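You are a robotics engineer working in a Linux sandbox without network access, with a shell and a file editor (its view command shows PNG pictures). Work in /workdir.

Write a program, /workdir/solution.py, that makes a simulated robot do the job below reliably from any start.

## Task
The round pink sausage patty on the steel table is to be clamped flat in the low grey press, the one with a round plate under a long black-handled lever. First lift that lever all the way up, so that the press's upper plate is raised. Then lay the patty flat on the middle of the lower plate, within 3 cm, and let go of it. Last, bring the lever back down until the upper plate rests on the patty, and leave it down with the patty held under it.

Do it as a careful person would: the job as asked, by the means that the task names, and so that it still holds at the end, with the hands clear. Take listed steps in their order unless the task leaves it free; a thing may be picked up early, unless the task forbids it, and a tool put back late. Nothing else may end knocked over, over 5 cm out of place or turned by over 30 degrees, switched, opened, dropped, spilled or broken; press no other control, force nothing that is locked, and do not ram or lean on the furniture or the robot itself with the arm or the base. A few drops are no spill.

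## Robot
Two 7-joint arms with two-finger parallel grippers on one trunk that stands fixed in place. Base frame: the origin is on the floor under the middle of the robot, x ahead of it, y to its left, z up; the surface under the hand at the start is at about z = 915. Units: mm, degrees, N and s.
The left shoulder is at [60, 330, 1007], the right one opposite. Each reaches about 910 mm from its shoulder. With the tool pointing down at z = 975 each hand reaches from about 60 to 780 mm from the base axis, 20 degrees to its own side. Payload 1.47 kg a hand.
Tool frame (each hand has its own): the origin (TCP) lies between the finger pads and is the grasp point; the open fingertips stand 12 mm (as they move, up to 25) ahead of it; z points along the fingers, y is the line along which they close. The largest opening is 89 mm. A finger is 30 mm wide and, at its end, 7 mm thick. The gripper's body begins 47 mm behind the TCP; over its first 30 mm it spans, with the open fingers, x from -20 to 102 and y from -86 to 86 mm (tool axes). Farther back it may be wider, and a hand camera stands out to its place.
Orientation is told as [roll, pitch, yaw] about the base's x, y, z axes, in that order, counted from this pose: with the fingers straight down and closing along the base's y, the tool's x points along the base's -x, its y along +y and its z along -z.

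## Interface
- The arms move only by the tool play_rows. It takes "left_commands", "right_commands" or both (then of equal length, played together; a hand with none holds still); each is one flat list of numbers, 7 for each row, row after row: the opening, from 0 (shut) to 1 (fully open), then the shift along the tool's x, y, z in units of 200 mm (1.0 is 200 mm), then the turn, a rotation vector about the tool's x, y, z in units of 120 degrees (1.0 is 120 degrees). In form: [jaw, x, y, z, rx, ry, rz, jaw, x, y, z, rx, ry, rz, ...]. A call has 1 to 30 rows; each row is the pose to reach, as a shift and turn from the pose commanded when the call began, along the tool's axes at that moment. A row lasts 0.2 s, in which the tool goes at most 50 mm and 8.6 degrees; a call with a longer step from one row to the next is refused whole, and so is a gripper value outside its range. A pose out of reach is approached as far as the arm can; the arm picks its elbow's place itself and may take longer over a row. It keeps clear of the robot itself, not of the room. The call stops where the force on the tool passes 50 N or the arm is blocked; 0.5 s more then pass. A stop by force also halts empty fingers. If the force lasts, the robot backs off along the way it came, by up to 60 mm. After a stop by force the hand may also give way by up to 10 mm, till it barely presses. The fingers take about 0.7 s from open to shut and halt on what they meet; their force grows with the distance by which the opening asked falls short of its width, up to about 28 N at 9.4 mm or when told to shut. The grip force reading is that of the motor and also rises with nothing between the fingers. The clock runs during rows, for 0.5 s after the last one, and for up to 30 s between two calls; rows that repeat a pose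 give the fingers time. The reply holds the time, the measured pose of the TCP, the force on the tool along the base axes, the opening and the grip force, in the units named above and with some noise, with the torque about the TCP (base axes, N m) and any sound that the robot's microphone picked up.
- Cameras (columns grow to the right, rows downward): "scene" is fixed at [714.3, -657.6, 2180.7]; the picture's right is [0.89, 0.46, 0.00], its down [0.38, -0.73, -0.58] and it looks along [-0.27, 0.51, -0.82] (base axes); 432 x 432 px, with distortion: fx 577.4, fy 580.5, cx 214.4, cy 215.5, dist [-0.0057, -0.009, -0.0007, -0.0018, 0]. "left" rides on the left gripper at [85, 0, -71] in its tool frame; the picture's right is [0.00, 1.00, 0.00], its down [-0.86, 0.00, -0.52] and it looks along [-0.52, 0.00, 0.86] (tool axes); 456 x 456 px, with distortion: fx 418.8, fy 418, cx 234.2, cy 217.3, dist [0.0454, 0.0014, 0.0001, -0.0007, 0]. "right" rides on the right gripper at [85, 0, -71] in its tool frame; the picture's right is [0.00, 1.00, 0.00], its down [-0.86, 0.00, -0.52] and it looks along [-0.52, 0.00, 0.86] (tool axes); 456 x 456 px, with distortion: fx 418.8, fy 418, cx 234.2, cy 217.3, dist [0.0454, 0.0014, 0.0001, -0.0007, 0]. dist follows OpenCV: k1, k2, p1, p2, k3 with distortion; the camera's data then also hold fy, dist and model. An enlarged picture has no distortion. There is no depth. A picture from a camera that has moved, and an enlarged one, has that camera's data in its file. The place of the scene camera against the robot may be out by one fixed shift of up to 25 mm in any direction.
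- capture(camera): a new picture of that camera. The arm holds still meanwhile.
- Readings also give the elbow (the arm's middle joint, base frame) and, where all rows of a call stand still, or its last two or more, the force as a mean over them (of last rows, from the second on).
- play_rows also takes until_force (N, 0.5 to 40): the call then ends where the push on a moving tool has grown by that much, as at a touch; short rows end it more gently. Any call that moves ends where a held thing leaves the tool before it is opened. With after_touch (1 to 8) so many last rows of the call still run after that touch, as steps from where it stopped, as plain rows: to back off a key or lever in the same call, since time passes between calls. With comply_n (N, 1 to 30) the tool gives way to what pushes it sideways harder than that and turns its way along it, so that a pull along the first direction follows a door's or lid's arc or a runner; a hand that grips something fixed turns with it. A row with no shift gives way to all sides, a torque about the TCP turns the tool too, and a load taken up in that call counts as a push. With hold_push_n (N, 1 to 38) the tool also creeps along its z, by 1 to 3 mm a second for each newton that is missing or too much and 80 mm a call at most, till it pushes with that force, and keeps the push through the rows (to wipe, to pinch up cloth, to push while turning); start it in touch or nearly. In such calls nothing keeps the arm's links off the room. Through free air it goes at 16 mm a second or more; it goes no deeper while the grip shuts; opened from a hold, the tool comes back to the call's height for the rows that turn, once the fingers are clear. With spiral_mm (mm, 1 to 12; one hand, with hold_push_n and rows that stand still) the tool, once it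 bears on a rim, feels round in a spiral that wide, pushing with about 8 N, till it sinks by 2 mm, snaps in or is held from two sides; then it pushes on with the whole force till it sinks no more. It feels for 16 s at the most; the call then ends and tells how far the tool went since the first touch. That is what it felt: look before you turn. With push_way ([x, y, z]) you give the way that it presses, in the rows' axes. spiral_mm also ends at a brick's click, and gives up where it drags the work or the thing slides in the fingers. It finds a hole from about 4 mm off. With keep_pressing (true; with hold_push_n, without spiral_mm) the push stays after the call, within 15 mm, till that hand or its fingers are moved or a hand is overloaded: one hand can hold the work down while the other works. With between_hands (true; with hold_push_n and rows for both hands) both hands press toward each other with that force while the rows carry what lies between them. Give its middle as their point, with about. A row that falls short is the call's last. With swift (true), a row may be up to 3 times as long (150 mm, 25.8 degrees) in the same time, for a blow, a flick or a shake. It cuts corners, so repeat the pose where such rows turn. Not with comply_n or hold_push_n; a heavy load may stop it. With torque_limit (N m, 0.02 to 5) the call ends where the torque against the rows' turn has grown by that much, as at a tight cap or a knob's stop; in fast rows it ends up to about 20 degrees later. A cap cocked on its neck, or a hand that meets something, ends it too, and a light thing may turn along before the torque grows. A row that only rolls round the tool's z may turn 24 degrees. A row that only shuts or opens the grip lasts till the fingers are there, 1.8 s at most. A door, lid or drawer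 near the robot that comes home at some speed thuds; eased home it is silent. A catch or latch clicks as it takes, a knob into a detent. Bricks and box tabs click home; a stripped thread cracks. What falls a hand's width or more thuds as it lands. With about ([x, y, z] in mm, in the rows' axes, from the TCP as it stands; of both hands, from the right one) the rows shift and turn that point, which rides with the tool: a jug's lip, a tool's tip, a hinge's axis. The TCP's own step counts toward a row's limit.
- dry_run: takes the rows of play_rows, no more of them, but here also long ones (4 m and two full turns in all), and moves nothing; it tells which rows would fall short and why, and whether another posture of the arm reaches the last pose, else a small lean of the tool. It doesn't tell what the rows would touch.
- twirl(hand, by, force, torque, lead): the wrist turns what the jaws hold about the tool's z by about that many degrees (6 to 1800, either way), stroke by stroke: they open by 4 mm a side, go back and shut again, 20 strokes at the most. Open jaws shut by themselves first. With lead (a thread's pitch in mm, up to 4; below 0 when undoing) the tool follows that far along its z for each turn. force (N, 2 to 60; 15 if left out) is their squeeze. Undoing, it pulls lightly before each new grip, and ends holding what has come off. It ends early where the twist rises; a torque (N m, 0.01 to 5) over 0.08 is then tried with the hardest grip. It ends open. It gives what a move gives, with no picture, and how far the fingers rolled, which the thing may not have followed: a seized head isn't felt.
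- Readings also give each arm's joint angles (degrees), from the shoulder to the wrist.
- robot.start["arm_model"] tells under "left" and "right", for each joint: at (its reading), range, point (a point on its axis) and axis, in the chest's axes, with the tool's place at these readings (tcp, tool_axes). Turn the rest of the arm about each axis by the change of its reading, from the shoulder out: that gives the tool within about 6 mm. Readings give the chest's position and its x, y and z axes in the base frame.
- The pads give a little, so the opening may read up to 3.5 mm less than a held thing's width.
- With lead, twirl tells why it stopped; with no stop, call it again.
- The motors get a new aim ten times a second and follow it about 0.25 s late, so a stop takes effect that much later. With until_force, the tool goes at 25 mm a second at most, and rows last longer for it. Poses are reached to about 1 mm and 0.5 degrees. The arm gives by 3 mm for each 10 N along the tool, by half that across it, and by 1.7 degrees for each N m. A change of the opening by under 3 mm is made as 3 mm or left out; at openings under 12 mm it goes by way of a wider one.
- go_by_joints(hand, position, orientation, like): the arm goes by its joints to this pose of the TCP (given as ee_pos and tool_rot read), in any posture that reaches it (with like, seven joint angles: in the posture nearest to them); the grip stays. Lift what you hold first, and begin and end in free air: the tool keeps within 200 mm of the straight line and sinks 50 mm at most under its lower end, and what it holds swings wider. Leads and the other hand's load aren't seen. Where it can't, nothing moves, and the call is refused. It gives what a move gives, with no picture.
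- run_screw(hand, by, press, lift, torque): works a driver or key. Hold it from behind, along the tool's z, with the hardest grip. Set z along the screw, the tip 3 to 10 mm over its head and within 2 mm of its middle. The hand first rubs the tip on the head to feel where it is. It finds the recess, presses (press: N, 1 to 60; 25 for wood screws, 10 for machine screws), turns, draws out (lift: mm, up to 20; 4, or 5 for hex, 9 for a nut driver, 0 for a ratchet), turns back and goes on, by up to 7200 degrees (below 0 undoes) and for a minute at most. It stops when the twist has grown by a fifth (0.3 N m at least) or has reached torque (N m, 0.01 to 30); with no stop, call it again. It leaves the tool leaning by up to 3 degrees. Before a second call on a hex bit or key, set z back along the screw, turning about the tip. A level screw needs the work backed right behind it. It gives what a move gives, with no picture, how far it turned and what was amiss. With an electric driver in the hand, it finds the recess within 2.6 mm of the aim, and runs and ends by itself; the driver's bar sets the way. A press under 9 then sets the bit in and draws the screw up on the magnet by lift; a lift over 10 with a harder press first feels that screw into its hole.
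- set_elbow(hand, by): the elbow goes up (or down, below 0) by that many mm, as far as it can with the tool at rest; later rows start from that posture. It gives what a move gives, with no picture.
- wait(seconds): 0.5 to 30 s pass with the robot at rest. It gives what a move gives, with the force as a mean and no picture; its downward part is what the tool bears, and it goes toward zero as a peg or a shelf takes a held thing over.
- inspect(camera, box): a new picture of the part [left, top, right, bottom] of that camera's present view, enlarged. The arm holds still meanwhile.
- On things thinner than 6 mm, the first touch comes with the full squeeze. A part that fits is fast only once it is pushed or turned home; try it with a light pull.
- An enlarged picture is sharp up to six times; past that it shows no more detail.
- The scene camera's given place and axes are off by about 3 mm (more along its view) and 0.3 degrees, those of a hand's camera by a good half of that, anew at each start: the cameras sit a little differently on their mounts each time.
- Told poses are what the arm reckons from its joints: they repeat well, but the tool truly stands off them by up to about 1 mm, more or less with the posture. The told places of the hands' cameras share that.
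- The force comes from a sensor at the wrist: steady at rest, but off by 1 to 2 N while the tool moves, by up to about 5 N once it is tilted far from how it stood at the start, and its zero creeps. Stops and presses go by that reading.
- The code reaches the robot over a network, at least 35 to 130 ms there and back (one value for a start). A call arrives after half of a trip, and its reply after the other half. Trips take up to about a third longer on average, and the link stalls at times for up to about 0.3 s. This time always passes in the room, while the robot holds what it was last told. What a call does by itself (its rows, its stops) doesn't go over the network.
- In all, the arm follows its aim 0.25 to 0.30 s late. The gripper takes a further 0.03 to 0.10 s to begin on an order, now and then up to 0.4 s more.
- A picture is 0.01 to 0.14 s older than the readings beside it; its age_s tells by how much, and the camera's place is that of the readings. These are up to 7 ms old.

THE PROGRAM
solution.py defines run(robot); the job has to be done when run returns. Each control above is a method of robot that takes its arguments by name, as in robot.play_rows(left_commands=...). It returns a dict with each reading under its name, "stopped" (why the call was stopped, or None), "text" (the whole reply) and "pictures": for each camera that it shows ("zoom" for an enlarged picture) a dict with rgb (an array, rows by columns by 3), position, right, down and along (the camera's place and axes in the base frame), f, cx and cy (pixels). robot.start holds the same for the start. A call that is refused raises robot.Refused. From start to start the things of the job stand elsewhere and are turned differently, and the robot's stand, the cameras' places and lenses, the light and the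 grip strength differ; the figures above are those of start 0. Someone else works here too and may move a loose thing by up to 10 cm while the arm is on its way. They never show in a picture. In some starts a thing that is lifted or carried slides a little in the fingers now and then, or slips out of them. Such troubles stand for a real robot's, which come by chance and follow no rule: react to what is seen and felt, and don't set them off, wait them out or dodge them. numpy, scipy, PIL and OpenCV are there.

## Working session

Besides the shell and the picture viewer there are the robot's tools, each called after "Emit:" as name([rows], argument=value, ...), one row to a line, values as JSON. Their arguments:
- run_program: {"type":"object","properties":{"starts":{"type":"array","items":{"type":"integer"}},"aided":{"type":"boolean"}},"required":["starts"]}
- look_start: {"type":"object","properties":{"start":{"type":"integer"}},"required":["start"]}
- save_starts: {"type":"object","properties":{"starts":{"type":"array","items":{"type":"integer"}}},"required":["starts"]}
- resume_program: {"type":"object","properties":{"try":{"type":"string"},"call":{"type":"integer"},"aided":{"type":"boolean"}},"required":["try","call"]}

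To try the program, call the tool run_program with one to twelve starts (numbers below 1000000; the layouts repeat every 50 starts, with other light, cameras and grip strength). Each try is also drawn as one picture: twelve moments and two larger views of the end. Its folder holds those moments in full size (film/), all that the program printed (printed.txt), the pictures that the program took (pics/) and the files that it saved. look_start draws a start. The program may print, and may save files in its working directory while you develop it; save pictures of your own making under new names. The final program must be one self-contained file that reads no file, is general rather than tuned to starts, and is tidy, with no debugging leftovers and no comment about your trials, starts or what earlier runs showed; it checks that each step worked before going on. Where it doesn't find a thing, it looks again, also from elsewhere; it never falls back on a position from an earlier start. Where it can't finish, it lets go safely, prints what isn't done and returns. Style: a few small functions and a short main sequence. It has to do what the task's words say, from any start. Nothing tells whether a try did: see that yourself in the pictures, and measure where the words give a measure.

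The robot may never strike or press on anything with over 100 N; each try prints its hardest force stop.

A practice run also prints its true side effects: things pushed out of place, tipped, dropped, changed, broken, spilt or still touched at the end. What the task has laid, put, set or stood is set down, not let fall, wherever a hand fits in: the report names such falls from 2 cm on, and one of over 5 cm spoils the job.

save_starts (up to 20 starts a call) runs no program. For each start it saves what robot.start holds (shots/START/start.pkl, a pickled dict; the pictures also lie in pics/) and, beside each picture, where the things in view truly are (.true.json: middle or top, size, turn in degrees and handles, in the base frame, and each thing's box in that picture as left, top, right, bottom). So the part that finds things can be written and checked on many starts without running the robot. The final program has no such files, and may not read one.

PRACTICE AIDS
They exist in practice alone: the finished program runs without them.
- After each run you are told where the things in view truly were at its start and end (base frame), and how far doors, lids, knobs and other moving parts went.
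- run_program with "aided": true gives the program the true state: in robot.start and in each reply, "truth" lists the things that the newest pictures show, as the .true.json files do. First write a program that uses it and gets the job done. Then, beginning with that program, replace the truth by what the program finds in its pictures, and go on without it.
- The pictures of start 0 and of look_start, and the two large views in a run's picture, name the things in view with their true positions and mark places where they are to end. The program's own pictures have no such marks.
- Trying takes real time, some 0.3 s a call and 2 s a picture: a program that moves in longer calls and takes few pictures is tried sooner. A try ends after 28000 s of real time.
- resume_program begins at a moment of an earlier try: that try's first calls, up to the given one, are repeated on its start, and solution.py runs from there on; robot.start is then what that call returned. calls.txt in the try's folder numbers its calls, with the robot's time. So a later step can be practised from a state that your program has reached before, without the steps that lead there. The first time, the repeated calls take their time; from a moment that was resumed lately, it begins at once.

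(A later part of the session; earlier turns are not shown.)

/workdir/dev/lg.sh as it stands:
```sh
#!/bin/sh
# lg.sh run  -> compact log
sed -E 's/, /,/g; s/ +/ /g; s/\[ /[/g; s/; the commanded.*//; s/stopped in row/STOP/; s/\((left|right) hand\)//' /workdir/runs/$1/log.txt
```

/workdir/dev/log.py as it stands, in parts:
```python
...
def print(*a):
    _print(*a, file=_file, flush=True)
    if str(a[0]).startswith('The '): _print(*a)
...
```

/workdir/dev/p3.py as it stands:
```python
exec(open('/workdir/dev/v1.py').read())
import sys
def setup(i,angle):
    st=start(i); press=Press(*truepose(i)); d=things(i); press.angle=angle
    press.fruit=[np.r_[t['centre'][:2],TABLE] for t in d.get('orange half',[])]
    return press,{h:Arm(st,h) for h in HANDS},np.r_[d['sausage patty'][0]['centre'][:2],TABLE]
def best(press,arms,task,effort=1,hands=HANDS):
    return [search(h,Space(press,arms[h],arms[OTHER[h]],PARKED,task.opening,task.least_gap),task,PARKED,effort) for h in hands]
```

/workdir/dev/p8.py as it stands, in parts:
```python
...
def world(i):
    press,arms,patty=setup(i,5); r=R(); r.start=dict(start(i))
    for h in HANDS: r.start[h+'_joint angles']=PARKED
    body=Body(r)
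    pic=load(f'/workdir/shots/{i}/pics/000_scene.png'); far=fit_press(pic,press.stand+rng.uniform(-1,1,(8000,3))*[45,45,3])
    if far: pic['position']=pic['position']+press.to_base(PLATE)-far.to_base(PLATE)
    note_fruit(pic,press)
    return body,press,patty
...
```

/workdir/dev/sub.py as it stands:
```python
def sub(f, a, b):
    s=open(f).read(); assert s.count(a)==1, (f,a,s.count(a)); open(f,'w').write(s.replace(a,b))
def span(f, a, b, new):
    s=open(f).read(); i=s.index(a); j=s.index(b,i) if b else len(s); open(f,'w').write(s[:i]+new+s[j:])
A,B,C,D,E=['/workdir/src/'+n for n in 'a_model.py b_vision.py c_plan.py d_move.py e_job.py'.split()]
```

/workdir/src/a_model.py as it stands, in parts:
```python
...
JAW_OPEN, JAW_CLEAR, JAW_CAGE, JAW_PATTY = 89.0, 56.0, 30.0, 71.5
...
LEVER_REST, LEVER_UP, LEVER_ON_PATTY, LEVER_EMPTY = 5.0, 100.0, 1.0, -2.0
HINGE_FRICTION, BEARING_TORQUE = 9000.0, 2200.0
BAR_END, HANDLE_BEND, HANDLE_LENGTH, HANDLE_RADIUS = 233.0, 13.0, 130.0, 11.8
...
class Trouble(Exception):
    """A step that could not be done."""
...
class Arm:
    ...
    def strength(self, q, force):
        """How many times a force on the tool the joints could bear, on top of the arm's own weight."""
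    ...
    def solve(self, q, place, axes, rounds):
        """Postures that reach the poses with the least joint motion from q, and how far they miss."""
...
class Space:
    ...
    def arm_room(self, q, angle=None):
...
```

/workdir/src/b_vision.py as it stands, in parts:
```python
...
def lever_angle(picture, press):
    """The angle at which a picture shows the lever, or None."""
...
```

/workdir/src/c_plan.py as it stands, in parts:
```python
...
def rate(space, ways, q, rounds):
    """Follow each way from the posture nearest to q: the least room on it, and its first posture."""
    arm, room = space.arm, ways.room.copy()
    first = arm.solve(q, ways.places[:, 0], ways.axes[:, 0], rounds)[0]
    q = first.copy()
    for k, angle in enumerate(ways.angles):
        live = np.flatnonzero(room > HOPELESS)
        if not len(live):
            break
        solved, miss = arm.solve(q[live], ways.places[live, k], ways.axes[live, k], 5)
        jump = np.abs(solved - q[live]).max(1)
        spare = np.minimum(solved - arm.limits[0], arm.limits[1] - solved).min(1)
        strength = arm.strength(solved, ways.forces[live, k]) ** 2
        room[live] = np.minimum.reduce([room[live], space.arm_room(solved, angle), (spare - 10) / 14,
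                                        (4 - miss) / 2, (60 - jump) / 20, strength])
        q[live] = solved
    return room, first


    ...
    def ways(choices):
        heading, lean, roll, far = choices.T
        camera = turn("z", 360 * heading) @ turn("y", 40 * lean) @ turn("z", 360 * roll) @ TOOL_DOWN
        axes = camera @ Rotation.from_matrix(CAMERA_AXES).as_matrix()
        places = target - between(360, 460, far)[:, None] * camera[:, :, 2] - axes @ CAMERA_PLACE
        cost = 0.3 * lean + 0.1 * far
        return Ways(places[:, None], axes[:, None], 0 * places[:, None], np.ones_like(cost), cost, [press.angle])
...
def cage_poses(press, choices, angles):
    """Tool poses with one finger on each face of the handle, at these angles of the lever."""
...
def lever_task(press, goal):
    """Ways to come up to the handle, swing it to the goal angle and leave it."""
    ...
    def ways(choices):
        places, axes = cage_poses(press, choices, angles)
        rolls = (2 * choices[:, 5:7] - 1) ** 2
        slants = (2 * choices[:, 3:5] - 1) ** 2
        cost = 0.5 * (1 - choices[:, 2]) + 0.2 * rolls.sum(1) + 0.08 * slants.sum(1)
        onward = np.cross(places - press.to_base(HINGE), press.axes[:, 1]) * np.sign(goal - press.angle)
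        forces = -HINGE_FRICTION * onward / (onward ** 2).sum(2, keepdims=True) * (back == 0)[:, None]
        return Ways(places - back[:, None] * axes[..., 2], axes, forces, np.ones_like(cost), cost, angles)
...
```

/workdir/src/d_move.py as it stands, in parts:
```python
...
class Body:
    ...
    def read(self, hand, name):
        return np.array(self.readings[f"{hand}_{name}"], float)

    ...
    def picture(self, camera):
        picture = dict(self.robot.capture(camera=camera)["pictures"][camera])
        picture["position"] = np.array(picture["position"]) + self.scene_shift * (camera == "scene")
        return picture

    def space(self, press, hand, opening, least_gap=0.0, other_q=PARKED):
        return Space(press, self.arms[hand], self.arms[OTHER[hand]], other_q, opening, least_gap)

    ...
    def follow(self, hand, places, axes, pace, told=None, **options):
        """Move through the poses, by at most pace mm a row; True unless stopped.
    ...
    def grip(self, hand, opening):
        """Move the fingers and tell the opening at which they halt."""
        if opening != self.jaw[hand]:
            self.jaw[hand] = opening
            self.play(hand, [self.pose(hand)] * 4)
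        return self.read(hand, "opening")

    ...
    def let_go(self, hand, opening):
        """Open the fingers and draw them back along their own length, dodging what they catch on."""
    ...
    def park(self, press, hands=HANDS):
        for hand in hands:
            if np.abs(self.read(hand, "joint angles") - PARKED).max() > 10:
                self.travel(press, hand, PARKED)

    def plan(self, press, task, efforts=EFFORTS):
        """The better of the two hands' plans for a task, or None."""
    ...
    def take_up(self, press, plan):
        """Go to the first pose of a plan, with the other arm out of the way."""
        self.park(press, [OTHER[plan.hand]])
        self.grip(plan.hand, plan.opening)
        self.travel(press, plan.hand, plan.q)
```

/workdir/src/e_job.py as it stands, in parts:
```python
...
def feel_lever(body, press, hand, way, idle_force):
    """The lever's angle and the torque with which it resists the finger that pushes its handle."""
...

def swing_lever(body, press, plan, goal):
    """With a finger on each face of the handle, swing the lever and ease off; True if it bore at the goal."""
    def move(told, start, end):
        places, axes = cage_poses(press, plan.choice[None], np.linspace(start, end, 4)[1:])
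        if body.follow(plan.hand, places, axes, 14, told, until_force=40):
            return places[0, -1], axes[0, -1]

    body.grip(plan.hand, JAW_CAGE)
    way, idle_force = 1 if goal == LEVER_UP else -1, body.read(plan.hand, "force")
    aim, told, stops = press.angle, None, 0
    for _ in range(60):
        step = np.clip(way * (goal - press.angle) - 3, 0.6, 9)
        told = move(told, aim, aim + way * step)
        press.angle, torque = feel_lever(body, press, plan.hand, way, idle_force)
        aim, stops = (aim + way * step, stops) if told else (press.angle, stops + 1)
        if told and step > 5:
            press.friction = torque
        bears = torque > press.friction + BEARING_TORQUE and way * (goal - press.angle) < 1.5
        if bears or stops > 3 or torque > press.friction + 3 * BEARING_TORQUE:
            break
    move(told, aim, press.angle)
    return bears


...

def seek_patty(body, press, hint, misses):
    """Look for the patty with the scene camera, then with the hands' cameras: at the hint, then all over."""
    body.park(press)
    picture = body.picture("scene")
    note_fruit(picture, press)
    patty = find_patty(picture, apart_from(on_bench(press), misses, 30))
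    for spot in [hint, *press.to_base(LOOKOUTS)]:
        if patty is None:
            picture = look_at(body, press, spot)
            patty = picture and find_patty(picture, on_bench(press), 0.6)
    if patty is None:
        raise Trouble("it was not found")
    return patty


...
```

```bash
cd /workdir; for r in runs/016*; do echo $r $(grep feel_lever $r/log.txt | sed -E 's/.*\(([-0-9.]+), ([-0-9]+).*/\1 \2/' | awk '{printf "%.1f:%.1f ", $1, $2/1000}' | cut -c1-420); done; cd dev; cat > p10.py <<'E'
from p8 import *
for i in ALL[int(sys.argv[1])::2]:
    if i in (7,): continue
    body,press,patty=world(i); press.patty=patty; o=[]
    for g in (100,1):
        p=body.plan(press,lever_task(press,g)); w=lever_task(press,g).ways(p.choice[None]); arm=body.arms[p.hand]; q=p.q[None]; s=[]
        for k in range(15): q=arm.solve(q,w.places[:,k],w.axes[:,k],6)[0]; s.append(arm.strength(q,w.forces[:,k])[0])
        o.append('%s room %.2f str %.2f'%(p.hand[0],p.room,min(s))); press.angle=100; press.patty=None
    print(i,*o,flush=True)
E
export OMP_NUM_THREADS=1 OPENBLAS_NUM_THREADS=1; python3 p10.py 0 > /tmp/a.txt & python3 p10.py 1 > /tmp/b.txt; wait; paste /tmp/a.txt /tmp/b.txt
```

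```text
runs/016_start10 12.8:3.3 21.9:3.3 31.0:3.2 40.1:3.0 49.1:3.1 58.2:3.0 67.1:2.7 75.9:2.7 84.8:2.3 93.5:2.5 97.0:2.3 97.6:2.4 98.2:2.4 98.7:2.2 99.2:2.5 99.9:2.3 100.4:3.1 100.3:4.2 100.4:5.4 93.1:2.6 84.2:2.5 75.3:2.5 66.2:2.3 57.1:2.1 47.9:2.0 39.1:2.0 30.2:1.9 21.1:1.8 12.1:1.9 4.0:1.8 3.4:1.8 2.7:1.8 2.1:1.8 1.7:1.8 1.1:2.1 0.6:2.3 0.3:2.9 0.2:4.1
runs/016_start11 12.9:3.8 21.8:3.8 30.8:3.7 39.9:3.5 48.8:3.6 57.8:3.2 66.6:3.3 75.4:2.9 84.1:2.9 92.7:2.9 96.7:2.7 97.3:2.7 97.8:2.7 98.4:2.8 99.0:2.6 99.6:2.6 100.1:2.7 100.7:2.7 100.7:3.9 100.8:5.1 93.9:3.1 84.8:2.9 75.7:2.8 66.6:2.8 57.4:2.7 48.3:2.6 39.3:2.4 30.2:2.5 21.3:2.5 12.5:2.5 4.0:2.5 3.3:2.6 2.9:2.6 2.3:2.5 1.6:2.6 1.0:2.7 0.7:3.1 0.4:4.1 0.2:5.5
runs/016_start12 12.7:4.5 21.5:4.6 30.5:4.6 39.5:4.6 48.5:4.8 57.3:4.7 66.1:4.9 74.9:5.0 83.5:4.9 92.1:4.8 96.9:4.7 97.5:4.7 98.0:4.6 98.7:4.2 99.2:4.6 99.7:4.5 100.4:4.4 100.6:5.4 100.6:6.3 100.6:8.0 94.4:4.0 85.4:3.8 76.3:3.7 67.3:3.5 58.3:3.6 49.2:3.3 40.0:3.5 31.1:3.4 21.8:3.1 12.8:3.1 3.9:2.9 3.4:3.0 2.7:2.9 2.1:2.8 1.5:2.8 1.0:3.0 0.5:3.5 0.3:4.3 0.2:6.1
runs/016_start30 9.2:7.6 18.2:7.6 27.6:7.5 36.6:7.6 46.0:7.4 55.2:7.4 64.3:7.4 73.4:6.9 82.3:7.0 91.2:6.9 97.0:6.7 97.5:6.7 98.2:6.8 98.8:6.7 99.4:6.8 99.7:8.7 99.7:11.8 93.2:6.7 84.3:6.7 75.2:6.4 66.6:6.5 57.8:6.2 48.9:6.2 40.4:6.1 31.7:6.0 23.3:6.1 14.8:6.1 6.1:6.1 4.0:6.2 3.4:6.1 2.8:6.1 2.4:6.2 1.8:6.0 1.2:6.2 0.7:6.4 0.3:6.7 0.1:7.2 -0.1:8.0 -0.0:0.9 0.2:1.1 0.2:2.1 0.2:2.9 0.2:3.6 0.2:4.4 0.1:5.1 0.1:6.0 0.0:6.7 -0.0:7.4 -0.2:8
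runs/016_start41 12.7:3.3 21.8:3.3 30.7:3.1 39.7:3.0 48.8:3.0 57.7:2.8 66.5:2.7 75.2:2.7 84.0:2.4 92.9:2.4 96.7:2.3 97.4:2.5 98.0:2.0 98.6:2.3 99.0:2.3 99.8:2.2 100.1:2.9 100.1:3.7 100.1:5.0
runs/016_start57 8.9:5.5 17.8:5.5 26.9:5.6 36.0:5.6 45.5:5.4 54.3:5.2 63.3:5.2 72.0:4.9 80.9:4.8 89.4:4.7 96.9:4.4 97.4:4.6 97.9:4.4 98.6:4.4 99.0:4.6 99.7:4.4 99.8:6.0 99.8:7.9 93.8:4.7 84.9:4.5 75.9:4.5 67.2:4.3 58.3:4.1 49.6:3.7 41.1:4.1 32.6:4.0 24.2:4.1 15.8:4.1 6.6:3.8 4.3:4.1 3.8:4.0 3.0:4.0 2.4:4.1 1.8:4.0 1.0:4.0 0.8:4.2 0.5:4.4 0.2:4.8 0.1:5.4 0.0:6.0
runs/016_start7 5.1:6.1 7.1:-0.2 5.4:0.9 5.4:1.0 5.6:6.4 6.9:0.2 5.5:0.1 5.6:0.1 5.7:0.3 5.7:5.6 7.3:-0.7 5.8:0.0 5.9:0.1 6.0:5.5 7.3:-0.4 6.3:0.2 6.2:6.1 9.3:-1.1 16.9:-0.1 25.9:-0.1 35.1:-0.1 44.3:-0.1 53.4:-0.2 62.5:-0.2 71.7:-0.1 81.0:-0.2 90.1:-0.1 97.1:-0.2 97.6:-0.1 98.1:-0.1 98.9:0.0 99.4:-0.1 99.9:-0.1 100.8:-0.1 101.3:-0.1 101.8:-0.0 102.4:-0.1 103.2:-0.1 103.7:-0.1 104.5:-0.1 104.9:-0.3 105.6:-0.1 106.1:-0.0 106.8:-0.1 10
runs/016_start73 8.9:7.1 18.1:7.1 27.2:7.0 36.5:7.1 45.7:6.8 54.9:6.6 63.9:6.7 72.9:6.4 81.7:6.4 90.5:6.4 96.8:6.3 97.4:6.3 98.0:6.2 98.6:6.2 99.0:6.3 99.7:6.2 100.2:6.3 100.4:8.4 100.3:10.6 93.7:6.2 84.8:6.1 75.9:6.1 67.0:5.9 58.2:5.6 49.5:5.6 41.0:5.5 32.2:5.5 23.6:5.3 15.2:5.4 6.6:5.5 3.8:5.3 3.5:5.6 2.9:5.6 2.3:5.5 1.7:5.4 1.1:5.6 0.8:5.9 0.5:6.1 0.3:6.7 0.2:7.5 0.3:1.0 0.5:1.0 0.5:1.9 0.5:2.7 0.5:3.5 0.5:4.3 0.4:5.1 0.3:5.7 0.3:
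0 l room 1.00 str 1.33 l room 1.00 str 2.05	1 l room 1.00 str 1.11 l room 1.00 str 1.77
2 l room 1.00 str 1.52 l room 1.00 str 1.72	3 l room 1.00 str 1.08 l room 1.00 str 2.30
4 l room 1.00 str 1.15 l room 1.00 str 1.41	5 l room 1.00 str 1.12 l room 1.00 str 1.40
6 l room 1.00 str 1.70 l room 1.00 str 1.88	9 l room 1.00 str 1.00 l room 1.00 str 1.27
8 l room 1.00 str 1.39 l room 1.00 str 1.59	11 l room 1.00 str 1.32 l room 1.00 str 1.75
10 l room 1.00 str 1.58 l room 1.00 str 1.76	13 l room 1.00 str 1.02 l room 1.00 str 1.93
12 l room 1.00 str 1.01 l room 1.00 str 2.15	15 l room 0.99 str 1.44 l room 1.00 str 2.14
14 l room 1.00 str 1.24 l room 1.00 str 1.42	17 l room 1.00 str 1.06 l room 1.00 str 1.38
16 l room 1.00 str 1.38 l room 0.99 str 1.99	19 l room 1.00 str 1.04 l room 1.00 str 1.48
18 l room 1.00 str 1.60 l room 1.00 str 1.79	21 l room 1.00 str 1.06 l room 1.00 str 1.69
20 l room 1.00 str 1.13 l room 1.00 str 1.82	23 l room 0.62 str 0.79 l room 0.86 str 3.11
22 l room 1.00 str 1.04 l room 1.00 str 1.57	25 l room 1.00 str 1.20 l room 1.00 str 1.31
24 l room 1.00 str 1.00 l room 1.00 str 1.45	27 l room 1.00 str 1.12 l room 0.99 str 1.70
26 l room 1.00 str 1.32 l room 1.00 str 1.84	29 l room 1.00 str 1.01 l room 1.00 str 1.98
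28 l room 0.99 str 1.06 l room 1.00 str 1.66	31 l room 1.00 str 1.23 l room 1.00 str 1.64
30 l room 0.68 str 0.83 l room 0.85 str 3.06	34 l room 1.00 str 1.73 l room 1.00 str 2.04
33 l room 1.00 str 1.07 l room 1.00 str 2.22	36 l room 1.00 str 1.12 l room 1.00 str 1.55
35 l room 1.00 str 1.10 l room 1.00 str 1.44	38 l room 1.00 str 1.07 l room 1.00 str 1.77
37 l room 1.00 str 1.02 l room 1.00 str 2.17	40 l room 1.00 str 1.11 l room 1.00 str 1.73
39 l room 1.00 str 1.00 l room 1.00 str 1.45	42 l room 1.00 str 1.16 l room 1.00 str 1.48
41 l room 1.00 str 1.58 l room 1.00 str 1.84	44 l room 1.00 str 1.14 l room 1.00 str 1.67
43 l room 1.00 str 1.18 l room 1.00 str 1.85	46 l room 1.00 str 1.02 l room 1.00 str 1.66
45 l room 1.00 str 1.15 l room 1.00 str 1.74	48 l room 0.98 str 1.05 l room 1.00 str 1.85
47 l room 1.00 str 1.05 l room 1.00 str 2.04	
49 l room 1.00 str 1.16 l room 1.00 str 1.88	
```

```bash
cd /workdir/dev && python3 - <<'E'
from sub import *
sub(C,'''        strength = arm.strength(solved, ways.forces[live, k]) ** 2
        room[live] = np.minimum.reduce([room[live], space.arm_room(solved, angle), (spare - 10) / 14,
                                        (4 - miss) / 2, (60 - jump) / 20, strength])
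''','''        strength = np.interp(arm.strength(solved, ways.forces[live, k]), [0.35, 1, 1.4], [0, 0.92, 1])
        room[live] = np.minimum.reduce([room[live], space.arm_room(solved, angle), (spare - 10) / 14,
                                        (4 - miss) / 2, (60 - jump) / 20, strength])
''')
span(E,'def swing_lever','def seek_patty','''def turn_hand(body, press, plan, told, start, end):
    """Move the hand along the handle's arc between two angles; gives the pose told last, or None if stopped."""
    places, axes = cage_poses(press, plan.choice[None], np.linspace(start, end, 4)[1:])
    moved = body.follow(plan.hand, places, axes, 14, told, until_force=40)
    return (places[0, -1], axes[0, -1]) if moved else None


def swing_lever(body, press, plan, goal):
    """With a finger on each face of the handle, swing the lever and ease off; True if it bore at the goal."""
    body.grip(plan.hand, JAW_CAGE)
    way, idle_force = 1 if goal == LEVER_UP else -1, body.read(plan.hand, "force")
    aim, told, stops = press.angle, None, 0
    for _ in range(60):
        step = np.clip(way * (goal - press.angle) - 3, 0.6, 9)
        told = turn_hand(body, press, plan, told, aim, aim + way * step)
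        angle, torque = feel_lever(body, press, plan.hand, way, idle_force)
        if told and step > 5:
            if torque < LEAST_FRICTION:
                return False
            press.friction = torque
        press.angle, left, excess = angle, way * (goal - angle), torque - press.friction
        aim, stops = (aim + way * step, stops) if told else (angle, stops + 1)
        if excess > BEARING_TORQUE * (1 if left < 1.5 else 3) or left < -5 or stops > 3:
            break
    turn_hand(body, press, plan, told, aim, press.angle)
    return excess > BEARING_TORQUE and left < 1.5


def work_lever(body, press, goal):
    """Take the handle between the fingers, swing the lever till it bears, and let go; True if it did."""
    plan = body.plan(press, lever_task(press, goal))
    if plan is None:
        raise Trouble("no hand can reach the lever")
    hand = plan.hand
    body.take_up(press, plan)
    bears = (body.follow(hand, plan.places[1:3], plan.axes[1:3], 20, until_force=8)
             and body.grip(hand, HANDLE_RADIUS) > 1.5 * HANDLE_RADIUS
             and swing_lever(body, press, plan, goal))
    body.let_go(hand, JAW_CLEAR)
    body.park(press)
    return bears


def set_lever(body, press, goal):
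    """Bring the lever to its goal, and see that it stays there."""
    for _ in range(4):
        done = work_lever(body, press, goal)
        seen = lever_angle(body.picture("scene"), press)
        if done and (seen is None or abs(seen - press.angle) < 12):
            return
        if seen is not None:
            press.angle = seen
    raise Trouble(f"the lever stands at about {press.angle:.0f} degrees, not at {goal:.0f}")


''')
sub(A,'HINGE_FRICTION, BEARING_TORQUE = 9000.0, 2200.0','LEAST_FRICTION, HINGE_FRICTION, BEARING_TORQUE = 600.0, 9000.0, 2000.0')
E
cd ..; grep -h -B1 "lever_angle" runs/01[236]*/log.txt | grep -v capture | grep lever_angle | awk '{print $3}' | sort -n | uniq -c | tr '\n' ' '; dev/lg.sh 016_start30 | grep -v -E "^>> (search|note)" | tail -62 | cut -c1-180
```

```text
      1 -1.5       1 -1.0       3 0.0       2 0.5       4 1.0       1 2.0       1 3.0       2 4.5       1 5.0       2 5.5       3 6.0       3 6.5       2 7.0       1 7.5       1 68.0       1 99.5      10 100.0       2 100.5       2 101.0       3 101.5 >> feel_lever (14.81566053149275,6087.227504787705) [0.0s]
#157 play n6 325.9 l [896.6,240.3,1012.2] [82.5,26.2,-133.5] F [0.7,-5.4,18.7] op 33.6 9.5 q [2 53 -6 61 110 46 -53] 
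>> feel_lever (6.062298964593981,6128.461429253077) [0.0s]
#158 play n3 327.2 l [898.3,240.3,1000.6] [81.3,24.6,-133.9] F [2.4,-5.5,19.2] op 33.6 9.5 q [2 54 -6 60 109 45 -51] 
>> feel_lever (4.032874647141533,6249.18901353303) [0.0s]
#159 play n3 328.4 l [898.7,240.5,997.0] [80.9,24.1,-133.8] F [1.0,-5.8,18.5] op 33.6 10.1 q [2 54 -6 60 109 45 -50] 
>> feel_lever (3.3903527175142503,6087.308598690625) [0.0s]
#160 play n3 329.7 l [898.5,240.3,993.3] [80.5,23.6,-134.2] F [1.1,-5.3,18.7] op 33.6 9.5 q [2 55 -7 60 108 45 -50] 
>> feel_lever (2.784309143666698,6139.985656640737) [0.0s]
#161 play n3 330.9 l [898.8,240.2,990.8] [79.9,23.4,-134.1] F [3.8,-4.9,19.0] op 33.6 8.9 q [2 55 -7 60 108 45 -49] 
>> feel_lever (2.359864642906718,6159.846322893561) [0.0s]
#162 play n3 332.2 l [898.9,240.2,987.3] [79.6,22.6,-134.1] F [3.8,-5.1,18.6] op 33.6 8.9 q [2 55 -7 60 108 44 -48] 
>> feel_lever (1.7566105714618578,6041.599747595645) [0.0s]
#163 play n3 333.4 l [899.2,240.0,983.8] [79.0,22.4,-134.5] F [3.8,-4.9,19.1] op 33.6 9.3 q [2 55 -7 60 107 44 -48] 
>> feel_lever (1.1640187972671063,6214.2931091756345) [0.0s]
#164 play n3 334.6 l [899.3,240.3,980.8] [78.6,22.0,-134.5] F [2.9,-4.4,19.6] op 34.0 9.7 q [2 56 -7 60 107 44 -47] 
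>> feel_lever (0.6547002837782144,6409.3435906130235) [0.0s]
#165 play n3 335.9 l [899.3,240.1,978.6] [78.4,21.5,-134.3] F [2.6,-4.6,20.4] op 34.0 10.2 q [3 56 -7 60 107 44 -47] 
>> feel_lever (0.2937230602858855,6674.701175821915) [0.0s]
#166 play n3 337.1 l [899.4,240.2,977.2] [78.4,21.2,-134.5] F [1.6,-4.6,22.1] op 34.4 11.3 q [2 56 -7 59 107 44 -46] 
>> feel_lever (0.07226989940132364,7250.6709944703925) [0.0s]
#167 play n3 338.3 l [899.1,240.2,976.1] [78.1,20.8,-134.4] F [0.9,-4.7,24.4] op 34.8 11.7 q [3 56 -7 59 106 44 -46] 
>> feel_lever (-0.07084718062607498,8003.704223670956) [0.0s]
#168 play n3 340.3 l [899.7,238.4,977.7] [78.3,20.7,-134.6] F [-1.4,-0.7,2.5] op 30.8 0.8 q [2 56 -7 59 106 44 -45] STOP 3 : the arm was blocked (hand on something outside)
>> feel_lever (-0.008918149545442424,907.9199867994155) [0.0s]
#169 play n3 341.8 l [897.2,246.2,982.4] [80.4,23.8,-134.0] F [0.6,-2.8,3.0] op 30.8 2.1 q [1 55 -6 61 109 45 -52] 
>> feel_lever (0.2317837741406542,1059.9407780112476) [0.0s]
#170 play n3 343.0 l [897.4,246.4,982.2] [80.1,23.7,-134.2] F [-3.5,-1.9,5.8] op 31.6 3.1 q [1 55 -6 61 108 45 -51] 
>> feel_lever (0.24134306292367644,2062.9531207620244) [0.0s]
#171 play n3 344.2 l [897.5,246.0,981.9] [80.4,23.3,-133.9] F [-4.4,-1.8,8.2] op 31.9 4.7 q [1 55 -5 61 109 45 -51] 
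>> feel_lever (0.24713423117435518,2869.1159583146227) [0.0s]
#172 play n3 345.4 l [897.6,246.1,981.5] [80.2,23.3,-133.8] F [-5.2,-1.7,10.5] op 32.4 5.9 q [1 55 -5 61 108 45 -51] 
>> feel_lever (0.20725283118670504,3642.832298479684) [0.0s]
#173 play n3 346.6 l [897.5,246.1,981.0] [79.8,23.2,-133.8] F [-6.1,-1.4,12.7] op 32.9 7.0 q [1 55 -6 61 108 44 -50] 
>> feel_lever (0.16169266179526773,4380.857454447187) [0.0s]
#174 play n3 347.9 l [897.6,245.8,980.5] [79.9,22.7,-133.6] F [-3.3,-1.5,15.0] op 33.1 8.2 q [1 55 -5 61 108 44 -50] 
>> feel_lever (0.1147834044525055,5084.518848206327) [0.0s]
#175 play n3 349.1 l [897.8,245.6,980.1] [79.4,22.1,-133.9] F [-5.6,-1.1,17.7] op 33.6 8.8 q [1 55 -6 60 108 44 -49] 
>> feel_lever (0.09465444054830856,6011.741265529961) [0.0s]
#176 play n3 350.3 l [897.8,245.4,979.5] [79.7,21.9,-133.7] F [-6.6,-1.3,19.8] op 34.0 10.6 q [1 55 -5 60 108 44 -49] 
>> feel_lever (0.045504408284830426,6714.07690726771) [0.0s]
#177 play n3 351.5 l [897.9,245.3,978.8] [79.4,21.8,-133.7] F [-7.2,-0.6,22.0] op 34.4 11.4 q [1 55 -6 60 108 44 -49] 
>> feel_lever (-0.03852332261869953,7442.430852614381) [0.0s]
#178 play n3 352.8 l [898.3,244.8,977.5] [79.3,21.3,-133.8] F [-7.9,-0.3,24.1] op 34.8 12.6 q [1 56 -6 60 107 44 -48] 
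>> feel_lever (-0.19862999849799198,8130.910185484899) [0.0s]
#179 play n3 354.0 l [898.3,244.8,977.0] [78.9,21.2,-133.8] F [-6.0,-0.4,25.7] op 35.2 13.2 q [2 56 -6 60 107 44 -47] 
>> feel_lever (-0.253721128845693,8626.64823107405) [0.0s]
#180 play n3 356.1 l [896.8,247.0,982.1] [80.4,23.7,-133.8] F [-0.1,-1.6,1.7] op 30.8 1.3 q [1 55 -5 61 108 45 -52] 
#181 play n3 357.5 l [896.3,248.4,980.7] [80.2,23.7,-133.8] F [0.2,0.3,0.0] op 55.6 0.2 q [1 54 -5 62 108 45 -52] 
#182 play n6 361.6 l [832.2,302.1,994.0] [80.2,23.7,-133.8] F [0.0,0.3,-0.2] op 55.6 0.1 q [-5 40 -4 84 109 52 -60] 
#183 go_b dq3 365.0 l [685.7,148.3,1101.1] [67.2,29.0,176.5] F [0.5,0.1,-0.3] op 55.6 0.2 q [1 26 -6 84 75 81 -48] 
#184 go_b dq3 366.5 l [485.7,165.0,1129.9] [47.3,5.2,140.6] F [0.6,0.2,0.2] op 55.6 0.1 q [9 12 -11 84 42 112 -38] 
#185 go_b dq1 367.9 l [355.2,252.4,1286.6] [25.8,7.6,148.2] F [0.6,0.1,0.1] op 55.6 0.1 q [2 -16 -8 82 27 121 -26] 
#186 go_b dq0 369.2 l [222.6,291.6,1341.0] [9.7,9.7,161.1] F [0.3,0.1,0.3] op 55.6 0.0 q [0 -35 -3 81 14 128 -13] 
#187 go_b dq0 370.6 l [79.9,329.9,1355.4] [-0.1,20.0,-179.9] F [0.4,0.4,0.4] op 55.6 0.1 q [0 -55 0 80 0 135 0] 
>> work_lever True angle -0.3 [10.5s]
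#188 capture {'camera': 'scene'}
>> lever_angle 0.0 [0.0s]
#189 capture {'camera': 'scene'}
 disc [706.6 180.1 930. ] 0.22
>> find_patty None [0.0s]
>> is_clamped True [0.0s]
```

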